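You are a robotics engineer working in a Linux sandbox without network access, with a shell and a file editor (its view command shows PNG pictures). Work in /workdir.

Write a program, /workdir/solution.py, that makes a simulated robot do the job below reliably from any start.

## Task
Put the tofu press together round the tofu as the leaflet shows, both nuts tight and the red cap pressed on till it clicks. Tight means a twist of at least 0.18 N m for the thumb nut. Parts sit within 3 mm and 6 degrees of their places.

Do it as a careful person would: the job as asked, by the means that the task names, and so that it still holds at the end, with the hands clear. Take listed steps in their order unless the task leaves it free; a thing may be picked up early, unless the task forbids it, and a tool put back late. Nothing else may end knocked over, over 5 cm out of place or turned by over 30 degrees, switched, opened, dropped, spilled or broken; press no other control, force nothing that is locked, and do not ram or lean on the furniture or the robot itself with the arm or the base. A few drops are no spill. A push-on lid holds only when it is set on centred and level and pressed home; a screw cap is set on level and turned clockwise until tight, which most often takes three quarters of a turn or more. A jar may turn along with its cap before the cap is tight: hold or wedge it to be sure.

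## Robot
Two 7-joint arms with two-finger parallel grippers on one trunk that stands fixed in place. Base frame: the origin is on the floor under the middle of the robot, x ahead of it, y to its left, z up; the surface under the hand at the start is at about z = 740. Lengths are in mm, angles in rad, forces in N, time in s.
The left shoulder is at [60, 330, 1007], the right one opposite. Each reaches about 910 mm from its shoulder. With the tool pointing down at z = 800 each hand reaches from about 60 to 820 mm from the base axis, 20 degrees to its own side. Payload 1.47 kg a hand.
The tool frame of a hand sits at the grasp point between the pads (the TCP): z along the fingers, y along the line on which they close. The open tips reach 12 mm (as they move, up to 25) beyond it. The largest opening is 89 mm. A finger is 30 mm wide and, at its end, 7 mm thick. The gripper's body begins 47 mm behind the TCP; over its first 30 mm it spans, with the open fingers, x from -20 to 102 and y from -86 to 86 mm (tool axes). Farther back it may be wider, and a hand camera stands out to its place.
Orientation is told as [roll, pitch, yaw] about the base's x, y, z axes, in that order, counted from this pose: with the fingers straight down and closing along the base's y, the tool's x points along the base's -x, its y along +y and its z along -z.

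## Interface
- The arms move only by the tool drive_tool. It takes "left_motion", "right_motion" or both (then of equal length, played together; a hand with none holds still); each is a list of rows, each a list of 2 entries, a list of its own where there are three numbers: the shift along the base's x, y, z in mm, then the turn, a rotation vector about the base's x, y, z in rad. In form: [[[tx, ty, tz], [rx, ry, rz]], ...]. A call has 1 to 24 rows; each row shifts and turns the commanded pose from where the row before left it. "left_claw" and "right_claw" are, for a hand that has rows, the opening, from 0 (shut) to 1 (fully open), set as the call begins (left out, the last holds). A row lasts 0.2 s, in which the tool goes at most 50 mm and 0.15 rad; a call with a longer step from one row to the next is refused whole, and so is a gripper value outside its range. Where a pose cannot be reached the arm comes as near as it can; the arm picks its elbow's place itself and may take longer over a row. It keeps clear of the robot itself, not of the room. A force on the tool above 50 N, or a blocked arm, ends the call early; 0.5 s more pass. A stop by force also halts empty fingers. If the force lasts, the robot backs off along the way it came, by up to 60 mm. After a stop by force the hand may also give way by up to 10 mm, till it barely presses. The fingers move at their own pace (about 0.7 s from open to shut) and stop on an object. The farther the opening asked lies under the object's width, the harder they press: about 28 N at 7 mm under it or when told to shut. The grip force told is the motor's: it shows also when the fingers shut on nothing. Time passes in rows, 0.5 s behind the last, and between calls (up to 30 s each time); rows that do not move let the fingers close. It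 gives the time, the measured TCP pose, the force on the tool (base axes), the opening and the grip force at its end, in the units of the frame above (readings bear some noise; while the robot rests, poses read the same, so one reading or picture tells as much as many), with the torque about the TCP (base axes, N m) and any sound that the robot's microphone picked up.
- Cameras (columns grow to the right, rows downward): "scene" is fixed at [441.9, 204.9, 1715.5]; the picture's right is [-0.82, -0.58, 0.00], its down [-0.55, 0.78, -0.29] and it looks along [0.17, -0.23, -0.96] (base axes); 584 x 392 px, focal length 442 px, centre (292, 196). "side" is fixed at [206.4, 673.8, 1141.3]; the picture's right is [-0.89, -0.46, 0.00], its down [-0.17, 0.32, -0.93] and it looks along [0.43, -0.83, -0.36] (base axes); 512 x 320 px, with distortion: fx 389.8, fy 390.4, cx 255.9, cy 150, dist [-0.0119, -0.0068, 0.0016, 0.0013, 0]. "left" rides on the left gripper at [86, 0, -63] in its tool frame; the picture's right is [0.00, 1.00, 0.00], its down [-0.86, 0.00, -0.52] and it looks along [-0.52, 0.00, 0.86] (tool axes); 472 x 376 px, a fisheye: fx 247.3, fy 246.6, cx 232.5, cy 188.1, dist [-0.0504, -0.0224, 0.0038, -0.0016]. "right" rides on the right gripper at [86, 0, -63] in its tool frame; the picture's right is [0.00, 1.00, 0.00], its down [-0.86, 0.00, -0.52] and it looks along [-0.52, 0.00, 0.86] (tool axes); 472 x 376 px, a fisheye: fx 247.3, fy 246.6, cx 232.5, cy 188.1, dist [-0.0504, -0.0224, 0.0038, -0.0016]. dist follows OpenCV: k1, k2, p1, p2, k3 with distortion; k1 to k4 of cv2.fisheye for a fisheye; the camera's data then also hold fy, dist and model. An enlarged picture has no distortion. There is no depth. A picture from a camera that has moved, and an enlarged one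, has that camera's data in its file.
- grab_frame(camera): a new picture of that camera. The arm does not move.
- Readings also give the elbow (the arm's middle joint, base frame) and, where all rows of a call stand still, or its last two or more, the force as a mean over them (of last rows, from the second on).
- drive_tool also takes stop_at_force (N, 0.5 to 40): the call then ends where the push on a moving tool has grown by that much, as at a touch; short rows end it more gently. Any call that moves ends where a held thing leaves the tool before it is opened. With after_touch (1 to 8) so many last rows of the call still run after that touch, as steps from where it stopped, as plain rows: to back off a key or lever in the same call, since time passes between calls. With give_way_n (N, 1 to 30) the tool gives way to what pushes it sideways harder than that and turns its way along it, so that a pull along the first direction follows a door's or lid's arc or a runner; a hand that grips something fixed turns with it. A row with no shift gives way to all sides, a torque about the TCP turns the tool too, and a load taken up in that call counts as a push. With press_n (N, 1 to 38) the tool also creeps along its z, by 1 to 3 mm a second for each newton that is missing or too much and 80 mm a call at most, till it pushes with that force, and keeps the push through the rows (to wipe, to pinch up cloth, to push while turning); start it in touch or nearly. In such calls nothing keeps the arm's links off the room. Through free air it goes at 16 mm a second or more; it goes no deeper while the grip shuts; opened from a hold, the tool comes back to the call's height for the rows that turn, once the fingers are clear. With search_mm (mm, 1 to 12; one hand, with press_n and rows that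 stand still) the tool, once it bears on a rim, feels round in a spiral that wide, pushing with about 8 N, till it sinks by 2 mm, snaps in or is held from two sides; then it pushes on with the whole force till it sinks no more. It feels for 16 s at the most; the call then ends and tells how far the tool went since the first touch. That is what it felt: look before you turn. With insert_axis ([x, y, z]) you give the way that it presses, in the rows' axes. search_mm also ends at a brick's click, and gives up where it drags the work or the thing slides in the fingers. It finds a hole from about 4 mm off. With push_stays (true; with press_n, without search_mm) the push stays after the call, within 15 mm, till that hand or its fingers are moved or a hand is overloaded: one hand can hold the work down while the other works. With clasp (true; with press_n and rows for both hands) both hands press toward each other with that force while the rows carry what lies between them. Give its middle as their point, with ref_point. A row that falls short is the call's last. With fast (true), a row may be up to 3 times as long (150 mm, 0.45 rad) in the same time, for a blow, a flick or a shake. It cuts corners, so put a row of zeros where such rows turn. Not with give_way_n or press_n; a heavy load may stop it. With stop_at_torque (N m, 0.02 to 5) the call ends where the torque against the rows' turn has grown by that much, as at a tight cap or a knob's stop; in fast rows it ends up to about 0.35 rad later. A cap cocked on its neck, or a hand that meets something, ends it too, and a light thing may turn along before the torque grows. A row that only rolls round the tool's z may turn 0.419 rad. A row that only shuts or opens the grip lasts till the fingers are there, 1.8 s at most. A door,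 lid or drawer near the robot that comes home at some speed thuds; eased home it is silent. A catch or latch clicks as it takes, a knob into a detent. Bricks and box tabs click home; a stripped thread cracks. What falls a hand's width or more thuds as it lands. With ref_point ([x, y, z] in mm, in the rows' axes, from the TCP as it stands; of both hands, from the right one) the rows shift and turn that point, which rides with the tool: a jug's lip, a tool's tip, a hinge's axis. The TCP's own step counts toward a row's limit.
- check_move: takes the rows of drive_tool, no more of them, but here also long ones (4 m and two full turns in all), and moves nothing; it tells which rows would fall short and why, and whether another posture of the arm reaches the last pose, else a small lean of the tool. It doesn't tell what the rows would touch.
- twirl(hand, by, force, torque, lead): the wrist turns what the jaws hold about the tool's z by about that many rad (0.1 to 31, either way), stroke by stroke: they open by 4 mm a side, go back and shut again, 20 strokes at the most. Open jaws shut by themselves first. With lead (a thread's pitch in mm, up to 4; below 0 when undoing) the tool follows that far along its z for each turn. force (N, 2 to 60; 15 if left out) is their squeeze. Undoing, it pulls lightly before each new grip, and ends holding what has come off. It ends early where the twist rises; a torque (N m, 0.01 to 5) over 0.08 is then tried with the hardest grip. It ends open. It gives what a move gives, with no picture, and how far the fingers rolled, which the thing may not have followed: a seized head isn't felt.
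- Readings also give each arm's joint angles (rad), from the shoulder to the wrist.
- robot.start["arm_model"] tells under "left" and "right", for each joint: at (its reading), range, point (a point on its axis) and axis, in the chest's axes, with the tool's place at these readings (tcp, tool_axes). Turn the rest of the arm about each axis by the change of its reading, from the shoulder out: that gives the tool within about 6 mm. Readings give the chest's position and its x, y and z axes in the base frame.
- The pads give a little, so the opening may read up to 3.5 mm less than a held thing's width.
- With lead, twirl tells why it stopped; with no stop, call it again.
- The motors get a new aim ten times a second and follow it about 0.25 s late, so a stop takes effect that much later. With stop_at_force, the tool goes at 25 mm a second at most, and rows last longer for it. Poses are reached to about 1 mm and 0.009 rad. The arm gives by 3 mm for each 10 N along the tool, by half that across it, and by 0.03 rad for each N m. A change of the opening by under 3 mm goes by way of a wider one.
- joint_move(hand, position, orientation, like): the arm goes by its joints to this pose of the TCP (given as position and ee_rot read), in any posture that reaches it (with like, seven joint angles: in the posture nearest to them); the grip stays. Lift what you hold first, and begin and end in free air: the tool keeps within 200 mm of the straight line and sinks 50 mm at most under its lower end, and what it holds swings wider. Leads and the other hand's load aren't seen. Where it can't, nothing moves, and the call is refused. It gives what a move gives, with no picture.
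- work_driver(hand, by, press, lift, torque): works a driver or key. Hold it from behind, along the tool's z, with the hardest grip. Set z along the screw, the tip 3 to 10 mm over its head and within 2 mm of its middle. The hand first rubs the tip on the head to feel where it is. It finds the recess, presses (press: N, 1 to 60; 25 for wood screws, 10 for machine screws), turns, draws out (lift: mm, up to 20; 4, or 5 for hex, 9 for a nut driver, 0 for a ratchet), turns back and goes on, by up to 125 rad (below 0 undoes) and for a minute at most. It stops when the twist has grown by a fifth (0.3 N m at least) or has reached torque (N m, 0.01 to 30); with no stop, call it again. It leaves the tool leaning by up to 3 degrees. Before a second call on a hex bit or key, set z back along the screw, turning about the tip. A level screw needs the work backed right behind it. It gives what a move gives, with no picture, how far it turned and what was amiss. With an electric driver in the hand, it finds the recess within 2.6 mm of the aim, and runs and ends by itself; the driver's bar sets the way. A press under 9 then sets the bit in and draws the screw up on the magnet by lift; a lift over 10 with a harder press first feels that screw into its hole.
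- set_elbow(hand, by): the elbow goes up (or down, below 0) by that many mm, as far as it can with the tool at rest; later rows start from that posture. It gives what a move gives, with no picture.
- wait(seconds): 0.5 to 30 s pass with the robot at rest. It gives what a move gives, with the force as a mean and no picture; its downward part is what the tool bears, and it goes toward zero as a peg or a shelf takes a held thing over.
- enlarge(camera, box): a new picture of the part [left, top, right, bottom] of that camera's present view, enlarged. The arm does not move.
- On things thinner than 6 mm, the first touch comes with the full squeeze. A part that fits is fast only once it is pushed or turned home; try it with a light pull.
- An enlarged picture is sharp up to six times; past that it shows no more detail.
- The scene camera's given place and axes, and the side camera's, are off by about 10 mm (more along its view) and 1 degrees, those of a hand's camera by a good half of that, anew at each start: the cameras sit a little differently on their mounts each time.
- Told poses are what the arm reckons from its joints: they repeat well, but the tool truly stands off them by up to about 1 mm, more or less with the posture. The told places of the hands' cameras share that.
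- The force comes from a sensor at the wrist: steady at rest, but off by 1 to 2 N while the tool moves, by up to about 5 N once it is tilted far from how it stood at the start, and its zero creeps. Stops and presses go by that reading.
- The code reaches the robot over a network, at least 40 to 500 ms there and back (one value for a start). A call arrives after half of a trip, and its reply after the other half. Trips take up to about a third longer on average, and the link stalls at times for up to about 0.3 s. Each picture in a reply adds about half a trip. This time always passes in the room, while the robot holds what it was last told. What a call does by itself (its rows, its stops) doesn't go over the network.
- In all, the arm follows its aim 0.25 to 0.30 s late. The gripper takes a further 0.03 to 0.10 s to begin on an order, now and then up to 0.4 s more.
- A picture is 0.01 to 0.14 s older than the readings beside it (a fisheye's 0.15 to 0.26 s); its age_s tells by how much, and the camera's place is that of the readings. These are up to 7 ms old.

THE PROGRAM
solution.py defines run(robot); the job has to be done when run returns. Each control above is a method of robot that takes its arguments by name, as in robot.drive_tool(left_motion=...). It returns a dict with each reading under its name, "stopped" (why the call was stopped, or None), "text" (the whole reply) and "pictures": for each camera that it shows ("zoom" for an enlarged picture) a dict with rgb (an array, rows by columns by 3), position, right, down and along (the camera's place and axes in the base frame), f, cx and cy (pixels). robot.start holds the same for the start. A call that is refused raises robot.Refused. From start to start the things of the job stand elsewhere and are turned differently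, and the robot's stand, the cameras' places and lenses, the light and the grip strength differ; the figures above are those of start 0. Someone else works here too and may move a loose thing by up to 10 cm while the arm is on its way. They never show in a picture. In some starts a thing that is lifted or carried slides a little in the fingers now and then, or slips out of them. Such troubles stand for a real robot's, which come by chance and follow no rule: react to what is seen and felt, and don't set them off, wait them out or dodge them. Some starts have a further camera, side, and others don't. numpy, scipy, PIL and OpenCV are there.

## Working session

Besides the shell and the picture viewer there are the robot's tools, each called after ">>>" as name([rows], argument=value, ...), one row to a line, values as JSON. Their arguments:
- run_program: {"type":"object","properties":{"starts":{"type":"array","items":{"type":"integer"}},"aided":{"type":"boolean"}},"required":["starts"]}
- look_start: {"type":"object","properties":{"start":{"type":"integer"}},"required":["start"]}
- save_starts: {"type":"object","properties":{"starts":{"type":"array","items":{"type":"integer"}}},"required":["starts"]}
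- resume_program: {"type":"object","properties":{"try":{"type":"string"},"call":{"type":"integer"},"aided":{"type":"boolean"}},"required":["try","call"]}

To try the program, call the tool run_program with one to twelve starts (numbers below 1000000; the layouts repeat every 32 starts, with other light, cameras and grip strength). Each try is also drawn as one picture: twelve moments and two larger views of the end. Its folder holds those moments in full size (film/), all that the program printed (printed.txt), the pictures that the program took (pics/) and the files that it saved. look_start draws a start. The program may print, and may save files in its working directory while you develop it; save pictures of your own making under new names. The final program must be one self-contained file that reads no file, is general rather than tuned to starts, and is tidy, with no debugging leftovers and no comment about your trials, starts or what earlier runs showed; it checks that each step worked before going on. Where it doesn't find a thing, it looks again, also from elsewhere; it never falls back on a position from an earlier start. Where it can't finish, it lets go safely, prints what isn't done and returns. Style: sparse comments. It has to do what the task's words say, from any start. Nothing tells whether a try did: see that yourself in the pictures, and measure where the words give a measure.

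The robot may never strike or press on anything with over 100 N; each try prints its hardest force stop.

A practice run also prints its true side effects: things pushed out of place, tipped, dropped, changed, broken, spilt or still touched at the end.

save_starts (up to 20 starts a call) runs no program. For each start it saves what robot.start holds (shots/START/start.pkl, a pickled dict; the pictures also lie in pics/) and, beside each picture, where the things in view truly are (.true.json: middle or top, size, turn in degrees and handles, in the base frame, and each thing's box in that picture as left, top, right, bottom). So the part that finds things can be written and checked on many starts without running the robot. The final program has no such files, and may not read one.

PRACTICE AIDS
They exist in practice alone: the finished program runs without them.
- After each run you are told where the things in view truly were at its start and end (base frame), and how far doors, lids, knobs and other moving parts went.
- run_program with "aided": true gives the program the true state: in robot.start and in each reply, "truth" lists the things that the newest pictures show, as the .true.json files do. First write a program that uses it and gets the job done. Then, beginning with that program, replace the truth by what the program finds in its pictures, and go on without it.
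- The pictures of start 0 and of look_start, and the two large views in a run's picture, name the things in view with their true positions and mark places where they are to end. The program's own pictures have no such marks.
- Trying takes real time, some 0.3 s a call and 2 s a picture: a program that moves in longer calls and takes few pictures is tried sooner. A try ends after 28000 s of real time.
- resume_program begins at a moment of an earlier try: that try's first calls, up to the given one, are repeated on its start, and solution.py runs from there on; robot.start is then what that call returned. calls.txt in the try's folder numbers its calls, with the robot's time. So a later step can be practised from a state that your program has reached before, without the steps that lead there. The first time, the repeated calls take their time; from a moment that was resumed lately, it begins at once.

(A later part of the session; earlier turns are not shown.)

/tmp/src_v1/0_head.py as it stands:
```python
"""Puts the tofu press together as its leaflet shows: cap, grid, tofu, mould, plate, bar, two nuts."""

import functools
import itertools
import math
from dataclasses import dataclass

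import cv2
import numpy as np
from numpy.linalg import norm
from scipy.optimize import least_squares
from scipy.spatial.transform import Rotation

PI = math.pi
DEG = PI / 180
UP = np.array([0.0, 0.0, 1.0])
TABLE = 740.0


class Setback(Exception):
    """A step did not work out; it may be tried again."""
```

View /workdir/t/a.png

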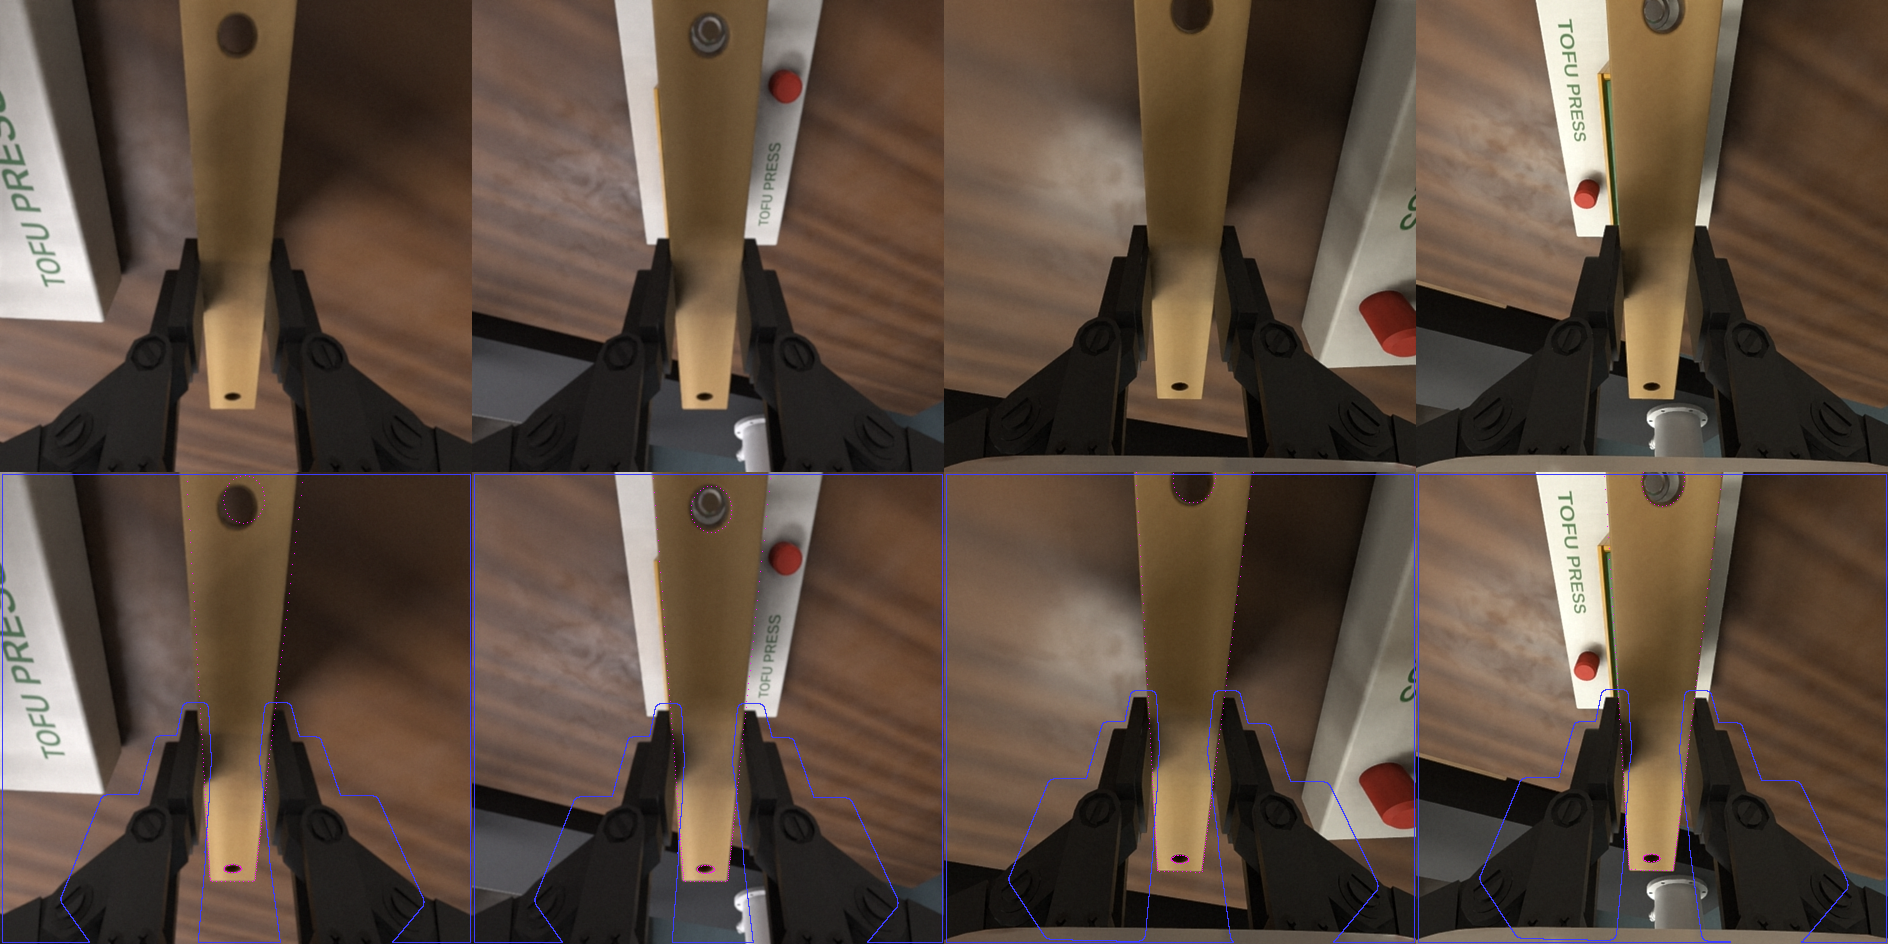

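```bash
cd /workdir && ls && wc -l src/*.py && cat src/0_head.py src/a_geom.py src/b_parts.py
```

```text
bak
build.sh
lib0.py
mont.py
pics
runs
shots
solution.py
src
start0
t
   26 src/0_head.py
  164 src/a_geom.py
  129 src/b_parts.py
  308 src/c_vision.py
  190 src/d_arm.py
  246 src/e_table.py
  221 src/f_plan.py
  424 src/g_job.py
 1708 total
"""Puts the tofu press together as its leaflet shows: cap, grid, tofu, mould, plate, bar, two nuts."""

import collections
import contextlib
import functools
import itertools
import math
from dataclasses import dataclass

import cv2
import numpy as np
from numpy.linalg import norm
from scipy import ndimage
from scipy.optimize import least_squares
from scipy.spatial.transform import Rotation

PI = math.pi
DEG = PI / 180
UP = np.array([0.0, 0.0, 1.0])
TABLE = 740.0


class Setback(Exception):
    """A step did not work out; it may be tried again."""


# ---------------------------------------------------------------- geometry

def frame(xyz=(0, 0, 0), rotvec=(0, 0, 0)):
    T = np.eye(4)
    T[:3, :3] = cv2.Rodrigues(np.array(rotvec, float))[0]
    T[:3, 3] = xyz
    return T


def flat(x, y, z, yaw=0.0):
    return frame((x, y, z), (0, 0, yaw))


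def inv(T):
    out = np.eye(4)
    out[:3, :3] = T[:3, :3].T
    out[:3, 3] = -T[:3, :3].T @ T[:3, 3]
    return out


def apply(T, points):
    return np.asarray(points, float) @ T[:3, :3].T + T[:3, 3]


def shifted(T, by):
    out = T.copy()
    out[:3, 3] += by
    return out


def raised(T, dz):
    return shifted(T, (0, 0, dz))


def turned(T, rotvec, about):
    return frame(about, rotvec) @ shifted(T, np.negative(about))


def turn_of(T):
    return Rotation.from_matrix(T[:3, :3]).as_rotvec()


def yaw_of(T):
    return math.atan2(T[1, 0], T[0, 0])


def tilt_of(T):
    return math.acos(np.clip(T[2, 2], -1, 1))


def wrap(angle, period=2 * PI):
    return (angle + period / 2) % period - period / 2


def unit(v):
    return v / np.maximum(norm(v, axis=-1, keepdims=True), 1e-9)


def rect(length, width, x=0.0, y=0.0, cut=0.0):
    a, b = length / 2, width / 2
    if cut:
        half = np.array([(a, cut - b), (a, b - cut), (a - cut, b), (cut - a, b)])
    else:
        half = np.array([(a, -b), (a, b)])
    return np.vstack([half, -half]) + (x, y)


def disc(diameter, x=0.0, y=0.0, sides=32):
    t = (np.arange(sides) + 0.5) * 2 * PI / sides
    return np.c_[np.cos(t), np.sin(t)] * diameter / 2 / math.cos(PI / sides) + (x, y)


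class Shape:
    """Convex solids, and points on the edges by which a camera can follow them."""

    def __init__(self, step=2.5):
        self.step = step
        self.solids, self.blocks, self.corners = [], [], []
        self.edges = np.zeros((0, 13))

    def edge(self, a, b, n1, n2, crease):
        count = max(1, int(norm(b - a) / self.step + 0.37))
        points = a + np.outer((np.arange(count) + 0.5) / count, b - a)
        rest = np.tile(np.r_[unit(b - a), n1, n2, crease], (count, 1))
        self.edges = np.vstack([self.edges, np.c_[points, rest]])

    def solid(self, *levels, crease=False, outline=True, opaque=True):
        """A solid through (outline, height) levels, from the bottom up."""
        rings = [np.c_[ring, np.full(len(ring), z)] for ring, z in levels]
        count = len(rings[0])
        faces = [np.tile(-UP, (count, 1))]
        faces += [unit(np.cross(np.roll(a, -1, 0) - a, b - a)) for a, b in zip(rings, rings[1:])]
        faces += [np.tile(UP, (count, 1))]
        for k, ring in enumerate(rings if outline else []):
            for i in range(count):
                self.edge(ring[i], ring[(i + 1) % count], faces[k][i], faces[k + 1][i], crease)
                if k + 1 < len(rings):
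                    self.edge(ring[i], rings[k + 1][i], faces[k + 1][i - 1], faces[k + 1][i], False)
        if opaque:
            normals = np.vstack([-UP, *faces[1:-1], UP])
            through = np.vstack([rings[0][0], *rings[:-1], rings[-1][0]])
            self.solids.append((normals, (normals * through).sum(1)))
            self.blocks.append(np.vstack(rings))
        if outline:
            self.corners.append(np.vstack(rings))
        return self

    def prism(self, ring, bottom, top, **options):
        return self.solid((ring, bottom), (ring, top), **options)

    def mark(self, ring, z, facing=1):
        """The rim of a hole in a level face."""
        ring = np.c_[ring, np.full(len(ring), z)]
        for a, b in zip(ring, np.roll(ring, -1, 0)):
            self.edge(a, b, UP * facing, UP * facing, True)
        return self

    def hides(self, points, eye, grow):
        hidden = np.zeros(len(points), bool)
        for normals, offsets in self.solids:
            room = offsets + grow - points @ normals.T
            rate = (eye - points) @ normals.T
            rate[np.abs(rate) < 1e-9] = 1e-9
            t = room / rate
            enter = np.maximum(np.where(rate < 0, t, 0).max(1), 0)
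            leave = np.minimum(np.where(rate > 0, t, 1).min(1), 1)
            hidden |= enter < leave
        return hidden

    def facing(self, eye):
        """Indices of the edge points that show from the eye."""
        e = self.edges
        ray = unit(eye - e[:, :3])
        a, b = (ray * e[:, 6:9]).sum(1), (ray * e[:, 9:12]).sum(1)
        index = np.flatnonzero((a * b < 0) | ((np.minimum(a, b) > 0.1) & (e[:, 12] > 0)))
        return index[~self.hides(e[index, :3], eye, -0.05)]


class Boxes:
    """Boxes (x0, x1, y0, y1, z0, z1) that stand for a body when clearances are reckoned."""

    def __init__(self, *boxes):
        limits = np.array(boxes, float).reshape(-1, 3, 2)
        self.middle, self.half = limits.mean(2), (limits[..., 1] - limits[..., 0]) / 2
        self.corners = np.array([list(itertools.product(*box)) for box in limits])
        self.points = np.vstack([np.linspace(a, b, int(norm(b - a) / 7) + 2) for box in self.corners
                                 for a, b in itertools.combinations(box, 2) if (a != b).sum() == 1])
        self.centre = (self.points.min(0) + self.points.max(0)) / 2
        self.radius = norm(self.points - self.centre, axis=1).max()

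    def lowest(self, pose):
        return apply(pose, self.corners)[..., 2].min()

    def distance(self, points):
        out = np.abs(points[:, None] - self.middle) - self.half
        return (norm(np.maximum(out, 0), axis=2) + np.minimum(out.max(2), 0)).min()

    def gap(self, other, relative):
        """Distance to another body that stands at the given pose relative to this one."""
        far = self.distance(apply(relative, [other.centre])) - other.radius
        if far > 60:
            return far
        return min(self.distance(apply(relative, other.points)),
                   other.distance(apply(inv(relative), self.corners.reshape(-1, 3))))


# ---------------------------------------------------------------- the things

# A tone is log(red / green), log(blue / green), log(green).
# A colour is a tone less that of the table's wood, with its tolerance.
WOOD = 0.29, -0.29, 4.2
WHITE = (-0.28, 0.235, 0.9), (0.06, 0.06, 0.5)
CREAM = (-0.235, 0.115, 0.7), (0.05, 0.05, 0.5)
PAPER = (-0.28, 0.21, 1.0), (0.09, 0.10, 0.30)
GREEN = (-0.78, -0.21, 0.2), (0.22, 0.18, 1.0)
ORANGE = (0.08, -1.0, -0.2), (0.15, 0.36, 1.0)
TAN = (-0.02, -0.23, 0.4), (0.07, 0.08, 0.50)
GREY = (-0.29, 0.26, -0.6), (0.09, 0.10, 0.45)
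RED = (0.66, 0.05, -0.3), (0.22, 0.20, 1.0)
BLUE = (-0.47, 0.59, -0.1), (0.15, 0.14, 0.8)

POSTS = (-88.0, 8.0), (88.0, 8.0)
RECESS = 0.0, 8.0
SPOUT = 50.2, -48.1
STUD_TOP = 135.0
PITCH = 1.25
NUT_WIDTH = 31.4


def block(length, width, bottom, top, bevel):
    narrow, full = rect(length - 2 * bevel, width - 2 * bevel, cut=0.3 * bevel), rect(length, width, cut=bevel)
    return (narrow, bottom), (full, bottom + bevel), (full, top - bevel), (narrow, top)


def centred(length, width, bottom, top, x=0.0, y=0.0):
    return x - length / 2, x + length / 2, y - width / 2, y + width / 2, bottom, top


def base_shape():
    shape = Shape(4).solid(*block(219.8, 134.8, 0, 30, 1.1)).mark(disc(7, *SPOUT), 40)
    for post in POSTS:
        shape.prism(disc(14, *post, 16), 30, 111).prism(disc(8, *post, 16), 111, STUD_TOP)
    return shape


def grid_shape():
    shape = Shape().prism(rect(108, 49), 0, 16)
    for slot in range(8):
        shape.mark(rect(3, 34, 12 * slot - 42), 16).mark(rect(3, 34, 12 * slot - 42), 0, -1)
    return shape


def mould_shape():
    shape = Shape().prism(rect(117, 58), 0, 58, crease=True, opaque=False).mark(rect(112, 53), 58)
    for side in (-1, 1):
        shape.prism(rect(117, 2.5, 0, 27.75 * side), 0, 58, outline=False)
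        shape.prism(rect(2.5, 58, 57.25 * side, 0), 0, 58, outline=False)
    return shape


def plate_shape():
    handle = rect(60, 24, cut=3)
    return Shape().prism(rect(108, 49), 0, 8).solid((handle, 7), (handle, 32), (rect(56, 20, cut=2), 34))


def drilled(shape, diameter, top, *places):
    for x in places:
        shape.mark(disc(diameter, x), top).mark(disc(diameter, x), 0, -1)
    return shape


@dataclass(frozen=True)
class Stance:
    """A way in which a part can lie. Turns are rotation vectors in degrees."""
    grip: float                 # height of the finger tips over its foot
    turn: tuple = (0, 0, 0)     # from upright
    tip: tuple = None           # turned so and let go, it comes to lie nearer to upright


@dataclass(eq=False)
class Kind:
    name: str
    colour: tuple
    shape: Shape
    body: Boxes
    stances: tuple = (Stance(0),)
    period: float = PI
    two_faced: bool = False     # it is the same upside down
    squeeze: float = 7.0        # how far under its width the fingers are told to shut
    slide: float = 0.0          # how far from its middle they may take it
    lean: float = 0.0

    def stance(self, pose):
        """The stance nearest to a pose, and the look-alike of that pose that goes with it."""
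        rolls = np.arange(0, 6.28, self.period)
        twins = [turned(flat(0, 0, 0, roll), (over, 0, 0), self.body.centre)
                 for over in (0, PI)[:1 + self.two_faced] for roll in rolls]
        return min(((stance, pose @ twin) for stance in self.stances for twin in twins),
                   key=lambda item: round(tilt_of(item[1] @ frame(rotvec=-np.radians(item[0].turn))), 4))

    def resting(self, pose):
        """The pose shifted so that the thing's middle is over the origin and its foot at height 0."""
        return shifted(pose, -np.r_[apply(pose, self.body.centre)[:2], self.body.lowest(pose)])


OVER, SIDEWAYS, ENDWAYS = (180, 0, 0), (90, 0, 0), (0, 90, 0)

BASE = Kind("base", WHITE, base_shape(),
            Boxes(centred(220, 135, 0, 30), centred(10, 10, 30, 40, *SPOUT),
                  *(centred(13, 13, 30, 111, *post) for post in POSTS),
                  *(centred(8, 8, 111, STUD_TOP, *post) for post in POSTS)), period=2 * PI)
GRID = Kind("grid", GREEN, grid_shape(), Boxes(centred(108, 49, 0, 16)),
            (Stance(7.5), Stance(37, SIDEWAYS, (45, 0, 0)), Stance(85, ENDWAYS, (0, 70, 0))), two_faced=True, slide=36)
TOFU = Kind("tofu", CREAM, Shape().solid(*block(104, 45, 0, 36, 2)), Boxes(centred(104, 45, 0, 36)),
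            (Stance(10), Stance(29, SIDEWAYS, (55, 0, 0)), Stance(70, ENDWAYS, (0, 70, 0))),
            two_faced=True, squeeze=1.6, slide=8)
MOULD = Kind("mould", ORANGE, mould_shape(), Boxes(centred(117, 58, 0, 58)),
             (Stance(33), Stance(48, SIDEWAYS, (56, 0, 0)), Stance(85, ENDWAYS, (0, 70, 0))),
             two_faced=True, squeeze=6, slide=32)
PLATE = Kind("plate", GREEN, plate_shape(), Boxes(centred(108, 49, 0, 8), centred(60, 24, 8, 34)),
             (Stance(16), Stance(39, SIDEWAYS, (-45, 0, 0)), Stance(25, OVER, (38, 0, 0))), slide=20)
BAR = Kind("bar", TAN, drilled(Shape().prism(rect(205.8, 25.6), 0, 16), 9.4, 16, -88, 88),
           Boxes(centred(206, 26, 0, 16)), (Stance(3), Stance(17, SIDEWAYS, (45, 0, 0))), two_faced=True, slide=48)
NUT = Kind("nut", GREY, drilled(Shape(1).prism(disc(NUT_WIDTH, sides=8), 6, 18)
                                .prism(disc(18, sides=16), 0, 6, outline=False), 8.5, 18, 0),
           Boxes(centred(NUT_WIDTH, NUT_WIDTH, 0, 18)),
           (Stance(6), Stance(3, ENDWAYS, (0, -75, 0)), Stance(2, OVER, (0, 80, 0))), period=PI / 4, slide=9)
CAP = Kind("cap", RED, Shape(1).solid((disc(20), 0), (disc(20), 18), (disc(16), 20)).mark(disc(12), 0, -1),
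           Boxes(centred(20, 20, 0, 20)),
           (Stance(5), Stance(2, ENDWAYS, (0, -70, 0)), Stance(2, OVER, (0, 70, 0))), period=PI / 32, slide=10)
DISH = Kind("dish", BLUE, Shape(4).prism(rect(150, 95, cut=11), 0, 10), Boxes(centred(150, 95, 0, 10)))
LEAFLET = Kind("leaflet", PAPER, Shape(10).prism(rect(297, 420, 148.5), -3, 0),
               Boxes((0, 297, -210, 210, -60, 0)), period=2 * PI, lean=-62 * DEG)
```

```bash
cd /workdir && cat src/c_vision.py src/d_arm.py
```

```text
# ---------------------------------------------------------------- vision

def tones(image):
    log = np.log(np.asarray(image, np.float32) + 6)
    return np.dstack([log[..., 0] - log[..., 1], log[..., 2] - log[..., 1], log[..., 1]])


def usual_tone(tone, near, spread):
    alike = tone[norm((tone - near)[..., :2], axis=2) < spread]
    return np.median(alike, axis=0) if len(alike) else np.array(near)


def told_pose(picture):
    axes = Rotation.from_matrix(np.c_[picture["right"], picture["down"], picture["along"]])
    return frame(picture["position"], axes.as_rotvec())


class Camera:
    def __init__(self, robot, name, box=(0, 0, 1, 1)):
        self.robot, self.name = robot, name
        first = robot.start["pictures"][name]
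        self.focal, self.centre = first["f"], np.array([first["cx"], first["cy"]])
        self.size = np.array(first["rgb"].shape[1::-1])
        self.box = np.tile(self.size, 2) * box
        tone = tones(first["rgb"])
        self.wood = usual_tone(tone, usual_tone(tone, WOOD, 0.2), 0.1)
        self.mount, self.correction, self.calibrated = told_pose(first), np.eye(4), False

    def square(self, middle, half):
        half = np.clip(half, 32, self.size.min() / 2)
        middle = np.clip(middle, half, self.size - half)
        return np.r_[middle - half, middle + half]

    def fisheye_box(self, place, radius):
        ray = apply(inv(self.mount @ self.correction), place)
        return self.square(self.centre + self.focal * math.acos(unit(ray)[2]) * unit(ray[:2]),
                           self.focal * math.atan2(radius, norm(ray)))

    def look(self, box=None):
        box = (self.box if box is None else box).astype(int).tolist()
        return View(self.robot.enlarge(camera=self.name, box=box)["pictures"]["zoom"], self)


class View:
    """A picture without distortion, and the pose of the camera that took it."""

    def __init__(self, picture, camera):
        self.image = cv2.GaussianBlur(np.asarray(picture["rgb"], np.float32), (0, 0), 0.8)
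        self.mount = camera.mount
        self.pose = self.mount @ camera.correction @ inv(self.mount) @ told_pose(picture)
        self.focal = picture["f"]
        self.centre = np.array([picture["cx"], picture["cy"]]) - 0.5
        self.clear = np.pad(np.ones(np.array(self.image.shape[:2]) - 4, np.uint8), 2)
        self.grain = 2 + 1.5 * np.median(norm(self.image[:, 2:] - self.image[:, :-2], axis=2))
        tone = tones(self.image)
        self.tone = tone - np.r_[camera.wood[:2], usual_tone(tone, camera.wood, 0.15)[2]].astype(np.float32)

    def project(self, pose, points):
        q = apply(inv(self.pose) @ pose, points)
        return q[:, :2] / np.maximum(q[:, 2:], 5) * self.focal + self.centre

    def on_level(self, pixel, z):
        ray = self.pose[:3, :3] @ np.r_[(pixel - self.centre) / self.focal, 1]
        return self.pose[:3, 3] + ray * (z - self.pose[2, 3]) / min(ray[2], -0.05)

    def scale(self, point):
        """Pixels to the millimetre at a point."""
        return self.focal / max(apply(inv(self.pose), point)[2], 40)

    def shows(self, pixels):
        return sample(self.clear, pixels[None], cv2.INTER_NEAREST)[0] > 0 if len(pixels) else np.zeros(0, bool)

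    def cover(self, pose, solids, grow):
        """Leaves out of account what these convex solids hide."""
        for corners in solids:
            if apply(inv(self.pose) @ pose, corners)[:, 2].min() > 5:
                hull = cv2.convexHull(self.project(pose, corners).round().astype(np.int32))
                cv2.fillConvexPoly(self.clear, hull, 0)
                cv2.polylines(self.clear, [hull], True, 0, 1 + int(2 * grow * self.scale(apply(pose, corners[0]))))

    def likeness(self, colour):
        return np.clip(2 - norm((self.tone - colour[0]) / colour[1], axis=2), 0, 1).astype(np.float32)


def sample(image, pixels, how=cv2.INTER_CUBIC):
    return cv2.remap(image, pixels.astype(np.float32), None, how)


def match(view, alike, kind, pose, turns, reach):
    """Turns and shifts a thing's silhouette to where it covers its colour best. Gives score and pose."""
    middle = np.vstack(kind.shape.corners).mean(0)
    place = apply(pose, middle)
    size = norm(np.vstack(kind.shape.corners) - middle, axis=1).max() * view.scale(place)
    zoom, half, room = 36 / size, 56, int(reach * 36 / size) + 2
    origin = view.project(pose, [middle])[0]
    to_patch = np.c_[np.eye(2) * zoom, half + room - origin * zoom]
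    patch = cv2.warpAffine((2 * alike - 1) * view.clear, to_patch, (2 * (half + room) + 1,) * 2)
    if kind in (MOULD, DISH):
        patch = cv2.morphologyEx(patch, cv2.MORPH_CLOSE, np.ones((27, 27)))
    best = -1.0, pose
    for turn in turns:
        trial = turned(pose, turn * UP, place)
        inside = np.zeros((2 * half + 1,) * 2, np.uint8)
        for corners in kind.shape.corners:
            outline = ((view.project(trial, corners) - origin) * zoom + half) * 16
            cv2.fillConvexPoly(inside, cv2.convexHull(outline.astype(np.int32)), 1, shift=4)
        around = cv2.dilate(inside, np.ones((11, 11))) - inside
        kernel = (inside / max(inside.sum(), 1) - around / max(around.sum(), 1)) / 2
        _, score, _, at = cv2.minMaxLoc(cv2.matchTemplate(patch, kernel.astype(np.float32), cv2.TM_CCORR))
        if score > best[0]:
            best = score, shifted(trial, view.on_level(origin + (np.array(at) - room) / zoom, place[2]) - place)
    return best


def spot(view, kind, rest):
    """Where a thing that lies as in the pose rest may be in the picture: (score, pose), the best first."""
    alike = view.likeness(kind.colour)
    corners = apply(rest, np.vstack(kind.shape.corners))
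    middle, extent = corners.mean(0), np.sort(np.ptp(corners[:, :2], axis=0))
    blobs = cv2.morphologyEx((alike > 0.5) * view.clear, cv2.MORPH_OPEN, np.ones((2, 2)))
    step = min(0.2, 0.8 * extent[0] / extent[1])
    found = []
    for left, top, width, height, area in cv2.connectedComponentsWithStats(blobs)[2][1:]:
        place = view.on_level(np.array([left + width / 2, top + height / 2]), middle[2])
        scale = view.scale(place)
        if area < 0.1 * extent.prod() * scale ** 2:
            continue
        reach = extent[1] * scale
        seeds = [np.linspace(start, start + span, 2 * int(1 + span / reach / 1.6) + 1)[1::2]
                 for start, span in ((left, width), (top, height))]
        for seed in itertools.product(*seeds) if len(seeds[0]) * len(seeds[1]) < 20 else []:
            place = view.on_level(np.array(seed), middle[2])
            if 200 < place[0] < 1150 and abs(place[1]) < 800:
                pose = shifted(rest, place - middle)
                score, pose = match(view, alike, kind, pose, np.arange(0, kind.period, step), reach)
                if score > 0.25:
                    found.append(match(view, alike, kind, pose, np.arange(-4, 5) * 0.04, reach / 4))
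    return sorted(found, key=lambda item: -item[0])


def slotted(view, pose):
    """Whether a green thing at this pose shows the slots of the grid."""
    along, across = np.meshgrid(np.arange(-48, 48), np.arange(-14, 15, 2))
    pixels = view.project(pose, np.c_[along.ravel(), across.ravel(), np.full(along.size, 16)])
    shown = view.shows(pixels)
    light = sample(view.tone, pixels[None])[0, shown, 2]
    return shown.any() and abs(np.mean((light - light.mean()) * np.exp(2j * PI * along.ravel()[shown] / 12))) > 0.03


def edge_offsets(view, shape, pose, reach, blockers=()):
    """For the edge points in sight: place, way across the edge, how far that way the picture has it, and if at all."""
    eye = apply(inv(pose), view.pose[:3, 3])
    edges = shape.edges[shape.facing(eye)]
    edges = edges[view.shows(view.project(pose, edges[:, :3]))]
    for other, at in blockers:
        into = inv(at) @ pose
        edges = edges[~other.hides(apply(into, edges[:, :3]), apply(into, eye), 0.8)]
    points, along = edges[:, :3], edges[:, 3:6]
    across = unit(np.cross(points - eye, along))
    if not len(points):
        return points, across, np.zeros(0), np.zeros(0, bool)
    pixels = view.project(pose, points)
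    sideways = view.project(pose, points + across) - pixels
    onward = unit(view.project(pose, points + along) - pixels)[:, None]
    normal = onward[..., ::-1] * (-0.8, 0.8)
    steps = np.linspace(-1, 1, 41)
    spans = np.maximum(reach, 2.5 / norm(sideways, axis=1))
    line = pixels[:, None] + sideways[:, None] * np.outer(spans, steps)[..., None]
    contrast = norm(sum(sample(view.image, line + k * onward + normal) - sample(view.image, line + k * onward - normal)
                        for k in (-1.5, 0, 1.5)), axis=2) / 3
    before, here, after = contrast[:, :-2], contrast[:, 1:-1], contrast[:, 2:]
    peaks = (here >= before) & (here > after) & (here > view.grain)
    best = np.arange(len(points)), (peaks * np.sqrt(here) * np.exp(-steps[1:-1] ** 2)).argmax(1)
    bend = np.minimum(before[best] - 2 * here[best] + after[best], -1e-6)
    offsets = spans * (steps[1:-1][best[1]] + 0.025 * np.clip((before[best] - after[best]) / bend, -1, 1))
    return points, across, offsets, peaks[best]


def slopes(pose, points, across):
    """How the offsets change with a shift and a turn in the frame that the pose is given in."""
    across = across @ pose[:3, :3].T
    return np.c_[across, np.cross(apply(pose, points), across)]


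def solve(rows, offsets, doubt, so_far, noise):
    """A least-squares step that passes over outliers and minds how much each unknown is in doubt."""
    prior = 2 / np.square(doubt)
    step = np.zeros(len(prior))
    for _ in range(6):
        weighted = rows / (1 + ((offsets - rows @ step) / noise) ** 2)[:, None] ** 2
        step = np.linalg.solve(weighted.T @ rows + np.diag(prior), weighted.T @ offsets - prior * so_far)
    return step


# How much in doubt the shifts (mm) and turns (rad) of a thing are.
LYING = 20, 20, 0.5, 0.002, 0.002, 0.5
LOOSE = 20, 20, 10, 0.02, 0.02, 0.5
AFAR = 20, 20, 30, 0.02, 0.02, 0.5
FALLEN = 5, 5, 5, 0.2, 0.2, 0.2
GRIPPED = 6, 0.5, 6, 0.01, 0.1, 0.02
PINCHED = 0.3, 0.3, 3, 0.005, 0.005, 0.005


def refine(views, shape, pose, doubt, pivot, blockers):
    """Gives for each edge point in sight whether it agrees with its picture, and the pose."""
    moved = np.zeros(6)
    for span in np.geomspace(5, 1, 8):
        points, across, offsets, seen = map(np.concatenate, zip(*(edge_offsets(view, shape, pose, span, blockers)
                                                                  for view in views)))
        if seen.sum() < 25:
            return np.zeros(len(seen) + 1, bool), pose
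        step = solve(slopes(inv(pivot) @ pose, points, across)[seen], offsets[seen], doubt, moved, 0.4 * span)
        pose = pivot @ frame(step[:3], step[3:]) @ inv(pivot) @ pose
        moved += step
    return seen & (np.abs(offsets) < 0.3 * len(views) ** 0.5 + 0.5 / views[0].scale(pose[:3, 3])), pose


def fit(views, shape, guesses, doubt=LYING, pivot=None, blockers=()):
    """Lays a shape's edges on those in the pictures. Gives the share of them that agree, and the pose."""
    nudges = [n for n, d in zip(np.diag([7, 7, 7, 0.1, 0.1, 0.1]), doubt) if d > 0.7 * n.max()]
    best = 0.0, guesses[0]
    for nudge in [np.zeros(6), *nudges, *(-n for n in nudges)]:
        for guess in guesses:
            about = frame(guess[:3, 3]) if pivot is None else pivot
            start = about @ frame(nudge[:3], nudge[3:]) @ inv(about) @ guess
            agree, pose = refine(views, shape, start, doubt, about, blockers)
            if agree.mean() > best[0] + 0.02:
                best = agree.mean(), pose
        if best[0] > 0.93:
            break
    return best


def fit_camera(sightings):
    """How a hand's camera truly sits, and where a thing on the table is, from (view, seen pose) pairs."""
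    def unpack(x):
        return frame(x[:3], x[3:6]), flat(x[6], x[7], TABLE, x[8])

    def misses(x):
        correction, pose = unpack(x)
        errors = [inv(pose) @ view.mount @ correction @ inv(view.mount) @ seen for view, seen in sightings]
        return np.r_[x[:3] / 8, x[3:6] / 0.012, np.ravel([(e[:3, 3] / 0.5, turn_of(e) / 0.004) for e in errors])]

    first = sightings[0][1]
    result = least_squares(misses, np.r_[np.zeros(6), first[:2, 3], yaw_of(first)], x_scale="jac", loss="soft_l1")
    if np.abs(result.fun).max() > 8:
        raise Setback("the views of the base do not agree")
    return unpack(result.x)


def colour_votes(view, kind):
    """For each pixel: 1 if it has the thing's colour, -1 if it has not, 0 if it is left out of account."""
    return (2 * view.likeness(kind.colour) - 1) * view.clear


def gather(views, kind, near):
    """The middle of the lump of a thing's colour on which several views agree, or None."""
    step, radius = 6, kind.body.radius
    points = np.mgrid[-180:181:step, -180:181:step, 6:160:step].transpose(1, 2, 3, 0) + (*near[:2], TABLE)
    votes = sum(sample(colour_votes(view, kind), view.project(np.eye(4), points.reshape(-1, 3))
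                       .reshape(len(points), -1, 2), cv2.INTER_LINEAR) for view in views)
    filled = np.clip(votes.reshape(points.shape[:3]) - 1, 0, None)
    inner, outer = (ndimage.gaussian_filter(filled, k * radius / step, mode="constant") for k in (0.5, 1.2))
    middle = points.reshape(-1, 3)[(inner - 1.5 * outer).argmax()]
    lump = filled * (norm(points - middle, axis=3) < 1.4 * radius)
    return np.tensordot(lump, points, 3) / lump.sum() if lump.sum() > radius else None


def tumbles(views, kind, middle, blockers):
    """Poses in any attitude in which a thing's silhouette covers its colour: (score, pose), the best first."""
    side, centre, radius = 80, kind.body.centre, kind.body.radius
    patches = []
    for view in views:
        pitch = 3 * radius * view.scale(middle) / side
        corner = view.project(np.eye(4), [middle])[0] - pitch * side / 2
        pixels = corner + pitch * np.dstack(np.meshgrid(range(side), range(side)))
        votes = sample(cv2.GaussianBlur(colour_votes(view, kind), (0, 0), pitch / 3), pixels, cv2.INTER_LINEAR)
        rays = np.c_[pixels.reshape(-1, 2) - view.centre, np.full(side * side, view.focal)]
        for other, at in blockers:
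            into = inv(at) @ view.pose
            hidden = other.hides(apply(into, rays / view.scale(middle)), into[:3, 3], 0).reshape(side, side)
            votes[hidden & (votes < 0)] *= 0.3
        patches.append((view, corner, pitch, votes))
    total = sum(votes.clip(0).sum() for *_, votes in patches) + 1

    def rated(pose):
        score = 0
        for view, corner, pitch, votes in patches:
            inside = np.zeros((side, side), np.uint8)
            for corners in kind.shape.blocks:
                outline = (view.project(pose, corners) - corner) * 16 / pitch
                cv2.fillConvexPoly(inside, cv2.convexHull(outline.astype(np.int32)), 1, shift=4)
            score += (votes * inside).sum()
        return score / total, pose

    def best(items, count):
        return sorted(items, key=lambda item: -item[0])[:count]

    chance = np.random.default_rng(0)
    found = [rated(turned(frame(middle - centre), turn, middle)) for turn in Rotation.random(400, 0).as_rotvec()]
    for count, spreads in ((40, np.geomspace(0.25, 0.08, 40)), (10, np.geomspace(0.12, 0.015, 120))):
        found = best(found, count)
        for spread, k in itertools.product(spreads, range(count)):
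            shift, turn = chance.normal(0, spread, (2, 3)) * (chance.random((2, 3)) < 0.5)
            found[k], = best([found[k], rated(found[k][1] @ turned(frame(shift * radius / 2), 2 * turn, centre))], 1)
    return best(found, 10)


# ---------------------------------------------------------------- the arms

DOWN = np.diag([-1.0, 1.0, -1.0, 1.0])
STILL = (0, 0, 0), (0, 0, 0)
WIDEST = 88.9
STRETCH = 641.0     # from shoulder to wrist, with some in reserve


def tip(width):
    """How far the fingers reach beyond the TCP at this opening."""
    return math.sqrt(55 ** 2 - (width / 2 - 9) ** 2) - 30


@functools.lru_cache(None)
def hand_bodies(width):
    """The fingers, and the rest of the hand."""
    end, inner = tip(width), width / 2
    finger = [(-16, 16, inner, inner + thick, end - back, end - front)
              for thick, front, back in ((7, 0, 18), (14, 18, 40), (24, 40, 62))]
    knuckle = 60 + 0.3 * width
    return (Boxes(*finger, *((x0, x1, -y1, -y0, z0, z1) for x0, x1, y0, y1, z0, z1 in finger)),
            Boxes((-8, 8, -knuckle, knuckle, end - 100, end - 62), (-26, 26, -52, 52, -85, -47),
                  (-38, 38, -52, 52, -150, -85), (-56, -30, -17, 17, -122, -78), (74, 110, -17, 17, -96, -57),
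                  (30, 80, -7, 7, -130, -85), (-48, 48, -48, 48, -290, -150)))


def swing_and_yaw(pose):
    axis = pose[:3, 2]
    swing = unit(np.cross(-UP, axis)) * math.acos(np.clip(-axis[2], -1, 1))
    return swing, yaw_of(frame(rotvec=-swing) @ pose @ DOWN)


def tool_pose(position, yaw, swing=(0, 0, 0)):
    return frame(position, swing) @ flat(0, 0, 0, yaw) @ DOWN


def rows_between(poses):
    return [(b[:3, 3] - a[:3, 3], turn_of(b @ inv(a))) for a, b in zip(poses, poses[1:])]


class Arm:
    def __init__(self, robot, name):
        self.robot, self.name = robot, name
        self.side = 1 if name == "left" else -1
        self.shoulder = np.add(robot.start["chest position"], robot.start["arm_model"][name]["point"][0])
        self.camera = Camera(robot, name, (0.2, 0.21, 0.8, 0.91))
        self.load = self.held = None    # the thing in the fingers, and its pose in the tool's frame
        self.grasp = self.pose = None
        self.read(robot.start)

    def read(self, reply):
        def own(key):
            return np.array(reply[f"{self.name}_{key}"], float)
        pose = frame(own("position"), Rotation.from_euler("xyz", own("ee_rot")).as_rotvec()) @ DOWN
        if self.pose is not None:
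            self.camera.mount = pose @ inv(self.pose) @ self.camera.mount
        self.pose, self.joints = pose, own("joint angles")
        self.force, self.twist, self.elbow = own("wrist_force"), own("moment")[2], own("elbow")
        self.width, self.squeeze = float(own("width")), float(own("grasp_force"))

    def bearing(self, point):
        return math.atan2(point[1] - self.shoulder[1], point[0] - self.shoulder[0])

    def winding(self, pose):
        """Roughly how far the last joint is from its lower stop at this pose."""
        return self.side * (swing_and_yaw(pose)[1] - self.bearing(pose[:3, 3])) % (2 * PI)

    def upright(self, position, winding):
        return tool_pose(position, self.bearing(position) + self.side * winding)

    def wrist(self, pose):
        flange, axis = apply(pose, (0, 0, -247)), pose[:3, 2]
        inward = self.shoulder - flange
        return flange + 76 * unit(inward - axis * (inward @ axis))

    def slack(self, pose):
        return STRETCH - norm(self.wrist(pose) - self.shoulder)

    def reaches(self, pose, lift=0.0):
        return min(self.slack(pose), self.slack(raised(pose, lift))) > 0 and 0.3 < self.winding(pose) < 5.8

    def drawn_in(self, pose):
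        for _ in range(100):
            if self.slack(pose) > 0:
                break
            pose = shifted(pose, 3 * unit((self.shoulder - pose[:3, 3]) * (1, 1, 0)))
        return pose

    def course(self, goal, start=None):
        """Poses on the straight way to the goal, turning the way that the last joint allows."""
        winding = self.winding(self.pose if start is None else start)
        if start is None:
            start, winding = self.pose, self.joints[6] + PI + wrap(winding - self.joints[6] - PI)
        a, b = (np.r_[pose[:3, 3], self.bearing(pose[:3, 3]) + self.side * wound, swing_and_yaw(pose)[0]]
                for pose, wound in ((start, winding), (goal, self.winding(goal))))
        count = max(norm((b - a)[:3]) / 35, norm((b - a)[3:]) / 0.135)
        return [tool_pose(v[:3], v[3], v[4:]) for v in np.linspace(a, b, int(count) + 2)]

    def can_pass(self, *poses):
        way = [self.pose]
        for start, goal in zip((None, *poses), poses):
            way += self.course(goal, start)[:0:-10][::-1]
        try:
            reply = self.robot.check_move(**{f"{self.name}_motion": np.array(rows_between(way)).tolist()})
        except self.robot.Refused:
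            return False
        return not any("fall short" in key for key in reply)

    def drive(self, rows, **options):
        reply = self.robot.drive_tool(**{f"{self.name}_motion": np.array(rows, float).tolist()}, **options)
        self.read(reply)
        stopped = reply["stopped"]
        if self.load and self.squeeze < 1:
            part = self.release()
            part.lose()
            raise Setback(f"the {part.kind.name} has slipped out of the {self.name} hand")
        if stopped and ("left the tool" in stopped or not any(key.startswith("stop_at") for key in options)):
            raise Setback(f"the {self.name} hand was stopped: {stopped.split(';')[0]}")
        return reply

    def release(self):
        part, self.load = self.load, None
        part.pose = self.pose @ self.held
        return part

    def straighten(self):
        """Brings the elbow back over the line from shoulder to wrist, where the joints have most travel left."""
        if abs(self.joints[2]) > 0.3:
            like = self.joints * (0, 1, 0, 1, 0, 1, 1)
            like[:2] = -self.side * self.bearing(self.pose[:3, 3]), -abs(like[1])
            angles = Rotation.from_rotvec(turn_of(self.pose @ DOWN)).as_euler("xyz")
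            with contextlib.suppress(self.robot.Refused):
                self.read(self.robot.joint_move(hand=self.name, position=self.pose[:3, 3].tolist(),
                                                orientation=angles.tolist(), like=like.tolist()))

    def follow(self, poses, rest=0):
        rows = []
        for shift, turn in rows_between([self.pose, *poses]):
            count = int(max(norm(shift) / 49, norm(turn) / 0.149)) + 1
            rows += [(shift / count, turn / count)] * count
        rows += [STILL] * rest
        for first in range(0, len(rows), 24):
            self.drive(rows[first:first + 24])

    def settle(self, goal, steps):
        """Comes down to the goal in steps, so that the scatter of the joints averages out."""
        self.follow([raised(goal, 2 * steps)], rest=2)
        for step in range(steps):
            (shift, turn), = rows_between([self.pose, raised(goal, 2 * (steps - step))])
            gain = 1 if norm(shift) > 2 else 1 / (step + 2)
            self.drive([(gain * shift - 2 * UP, gain * turn), STILL])
        if norm(goal[:3, 3] - self.pose[:3, 3]) > 3:
            raise Setback(f"the {self.name} hand falls short of its aim")

    def feel(self, shift, force, step=1.0):
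        """Goes that far, or till it meets this force."""
        count = int(norm(shift) / step) + 1
        for first in range(0, count, 24):
            reply = self.drive([(shift / count, (0, 0, 0))] * min(24, count - first), stop_at_force=force)
            if reply["stopped"]:
                break
        return reply

    def stroke(self, way=1):
        """How far the wrist can still roll clockwise, or the other way."""
        return 2.65 + way * self.side * self.joints[6]

    def spin(self, angle, lead=0.0, **options):
        """Rolls the upright hand clockwise. Tells whether it was stopped."""
        count = int(abs(angle) / 0.41) + 1
        row = -UP * lead * angle / count / (2 * PI), -UP * angle / count
        return bool(self.drive([row] * count, **options)["stopped"])

    def grip(self, width):
        self.drive([STILL], **{f"{self.name}_claw": float(np.clip(width / WIDEST, 0, 1))})

    def rise(self, height):
        self.follow([self.drawn_in(raised(self.pose, dz)) for dz in np.linspace(0, height, int(height / 30) + 2)[1:]], 2)

    def mask(self, view, own):
        """Leaves this arm out of account in a picture."""
        fingers, rest = hand_bodies(round(self.width))
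        view.cover(self.pose, fingers.corners, 1.5 if own and self.camera.calibrated else 8)
        if not own:
            view.cover(self.pose, rest.corners, 8)
            cube = np.array(list(itertools.product((-50, 50), repeat=3)))
            joints = self.shoulder, self.elbow, self.wrist(self.pose), apply(self.pose, (0, 0, -247))
            view.cover(np.eye(4), [np.vstack([a + cube, b + cube]) for a, b in zip(joints, joints[1:])], 8)
```

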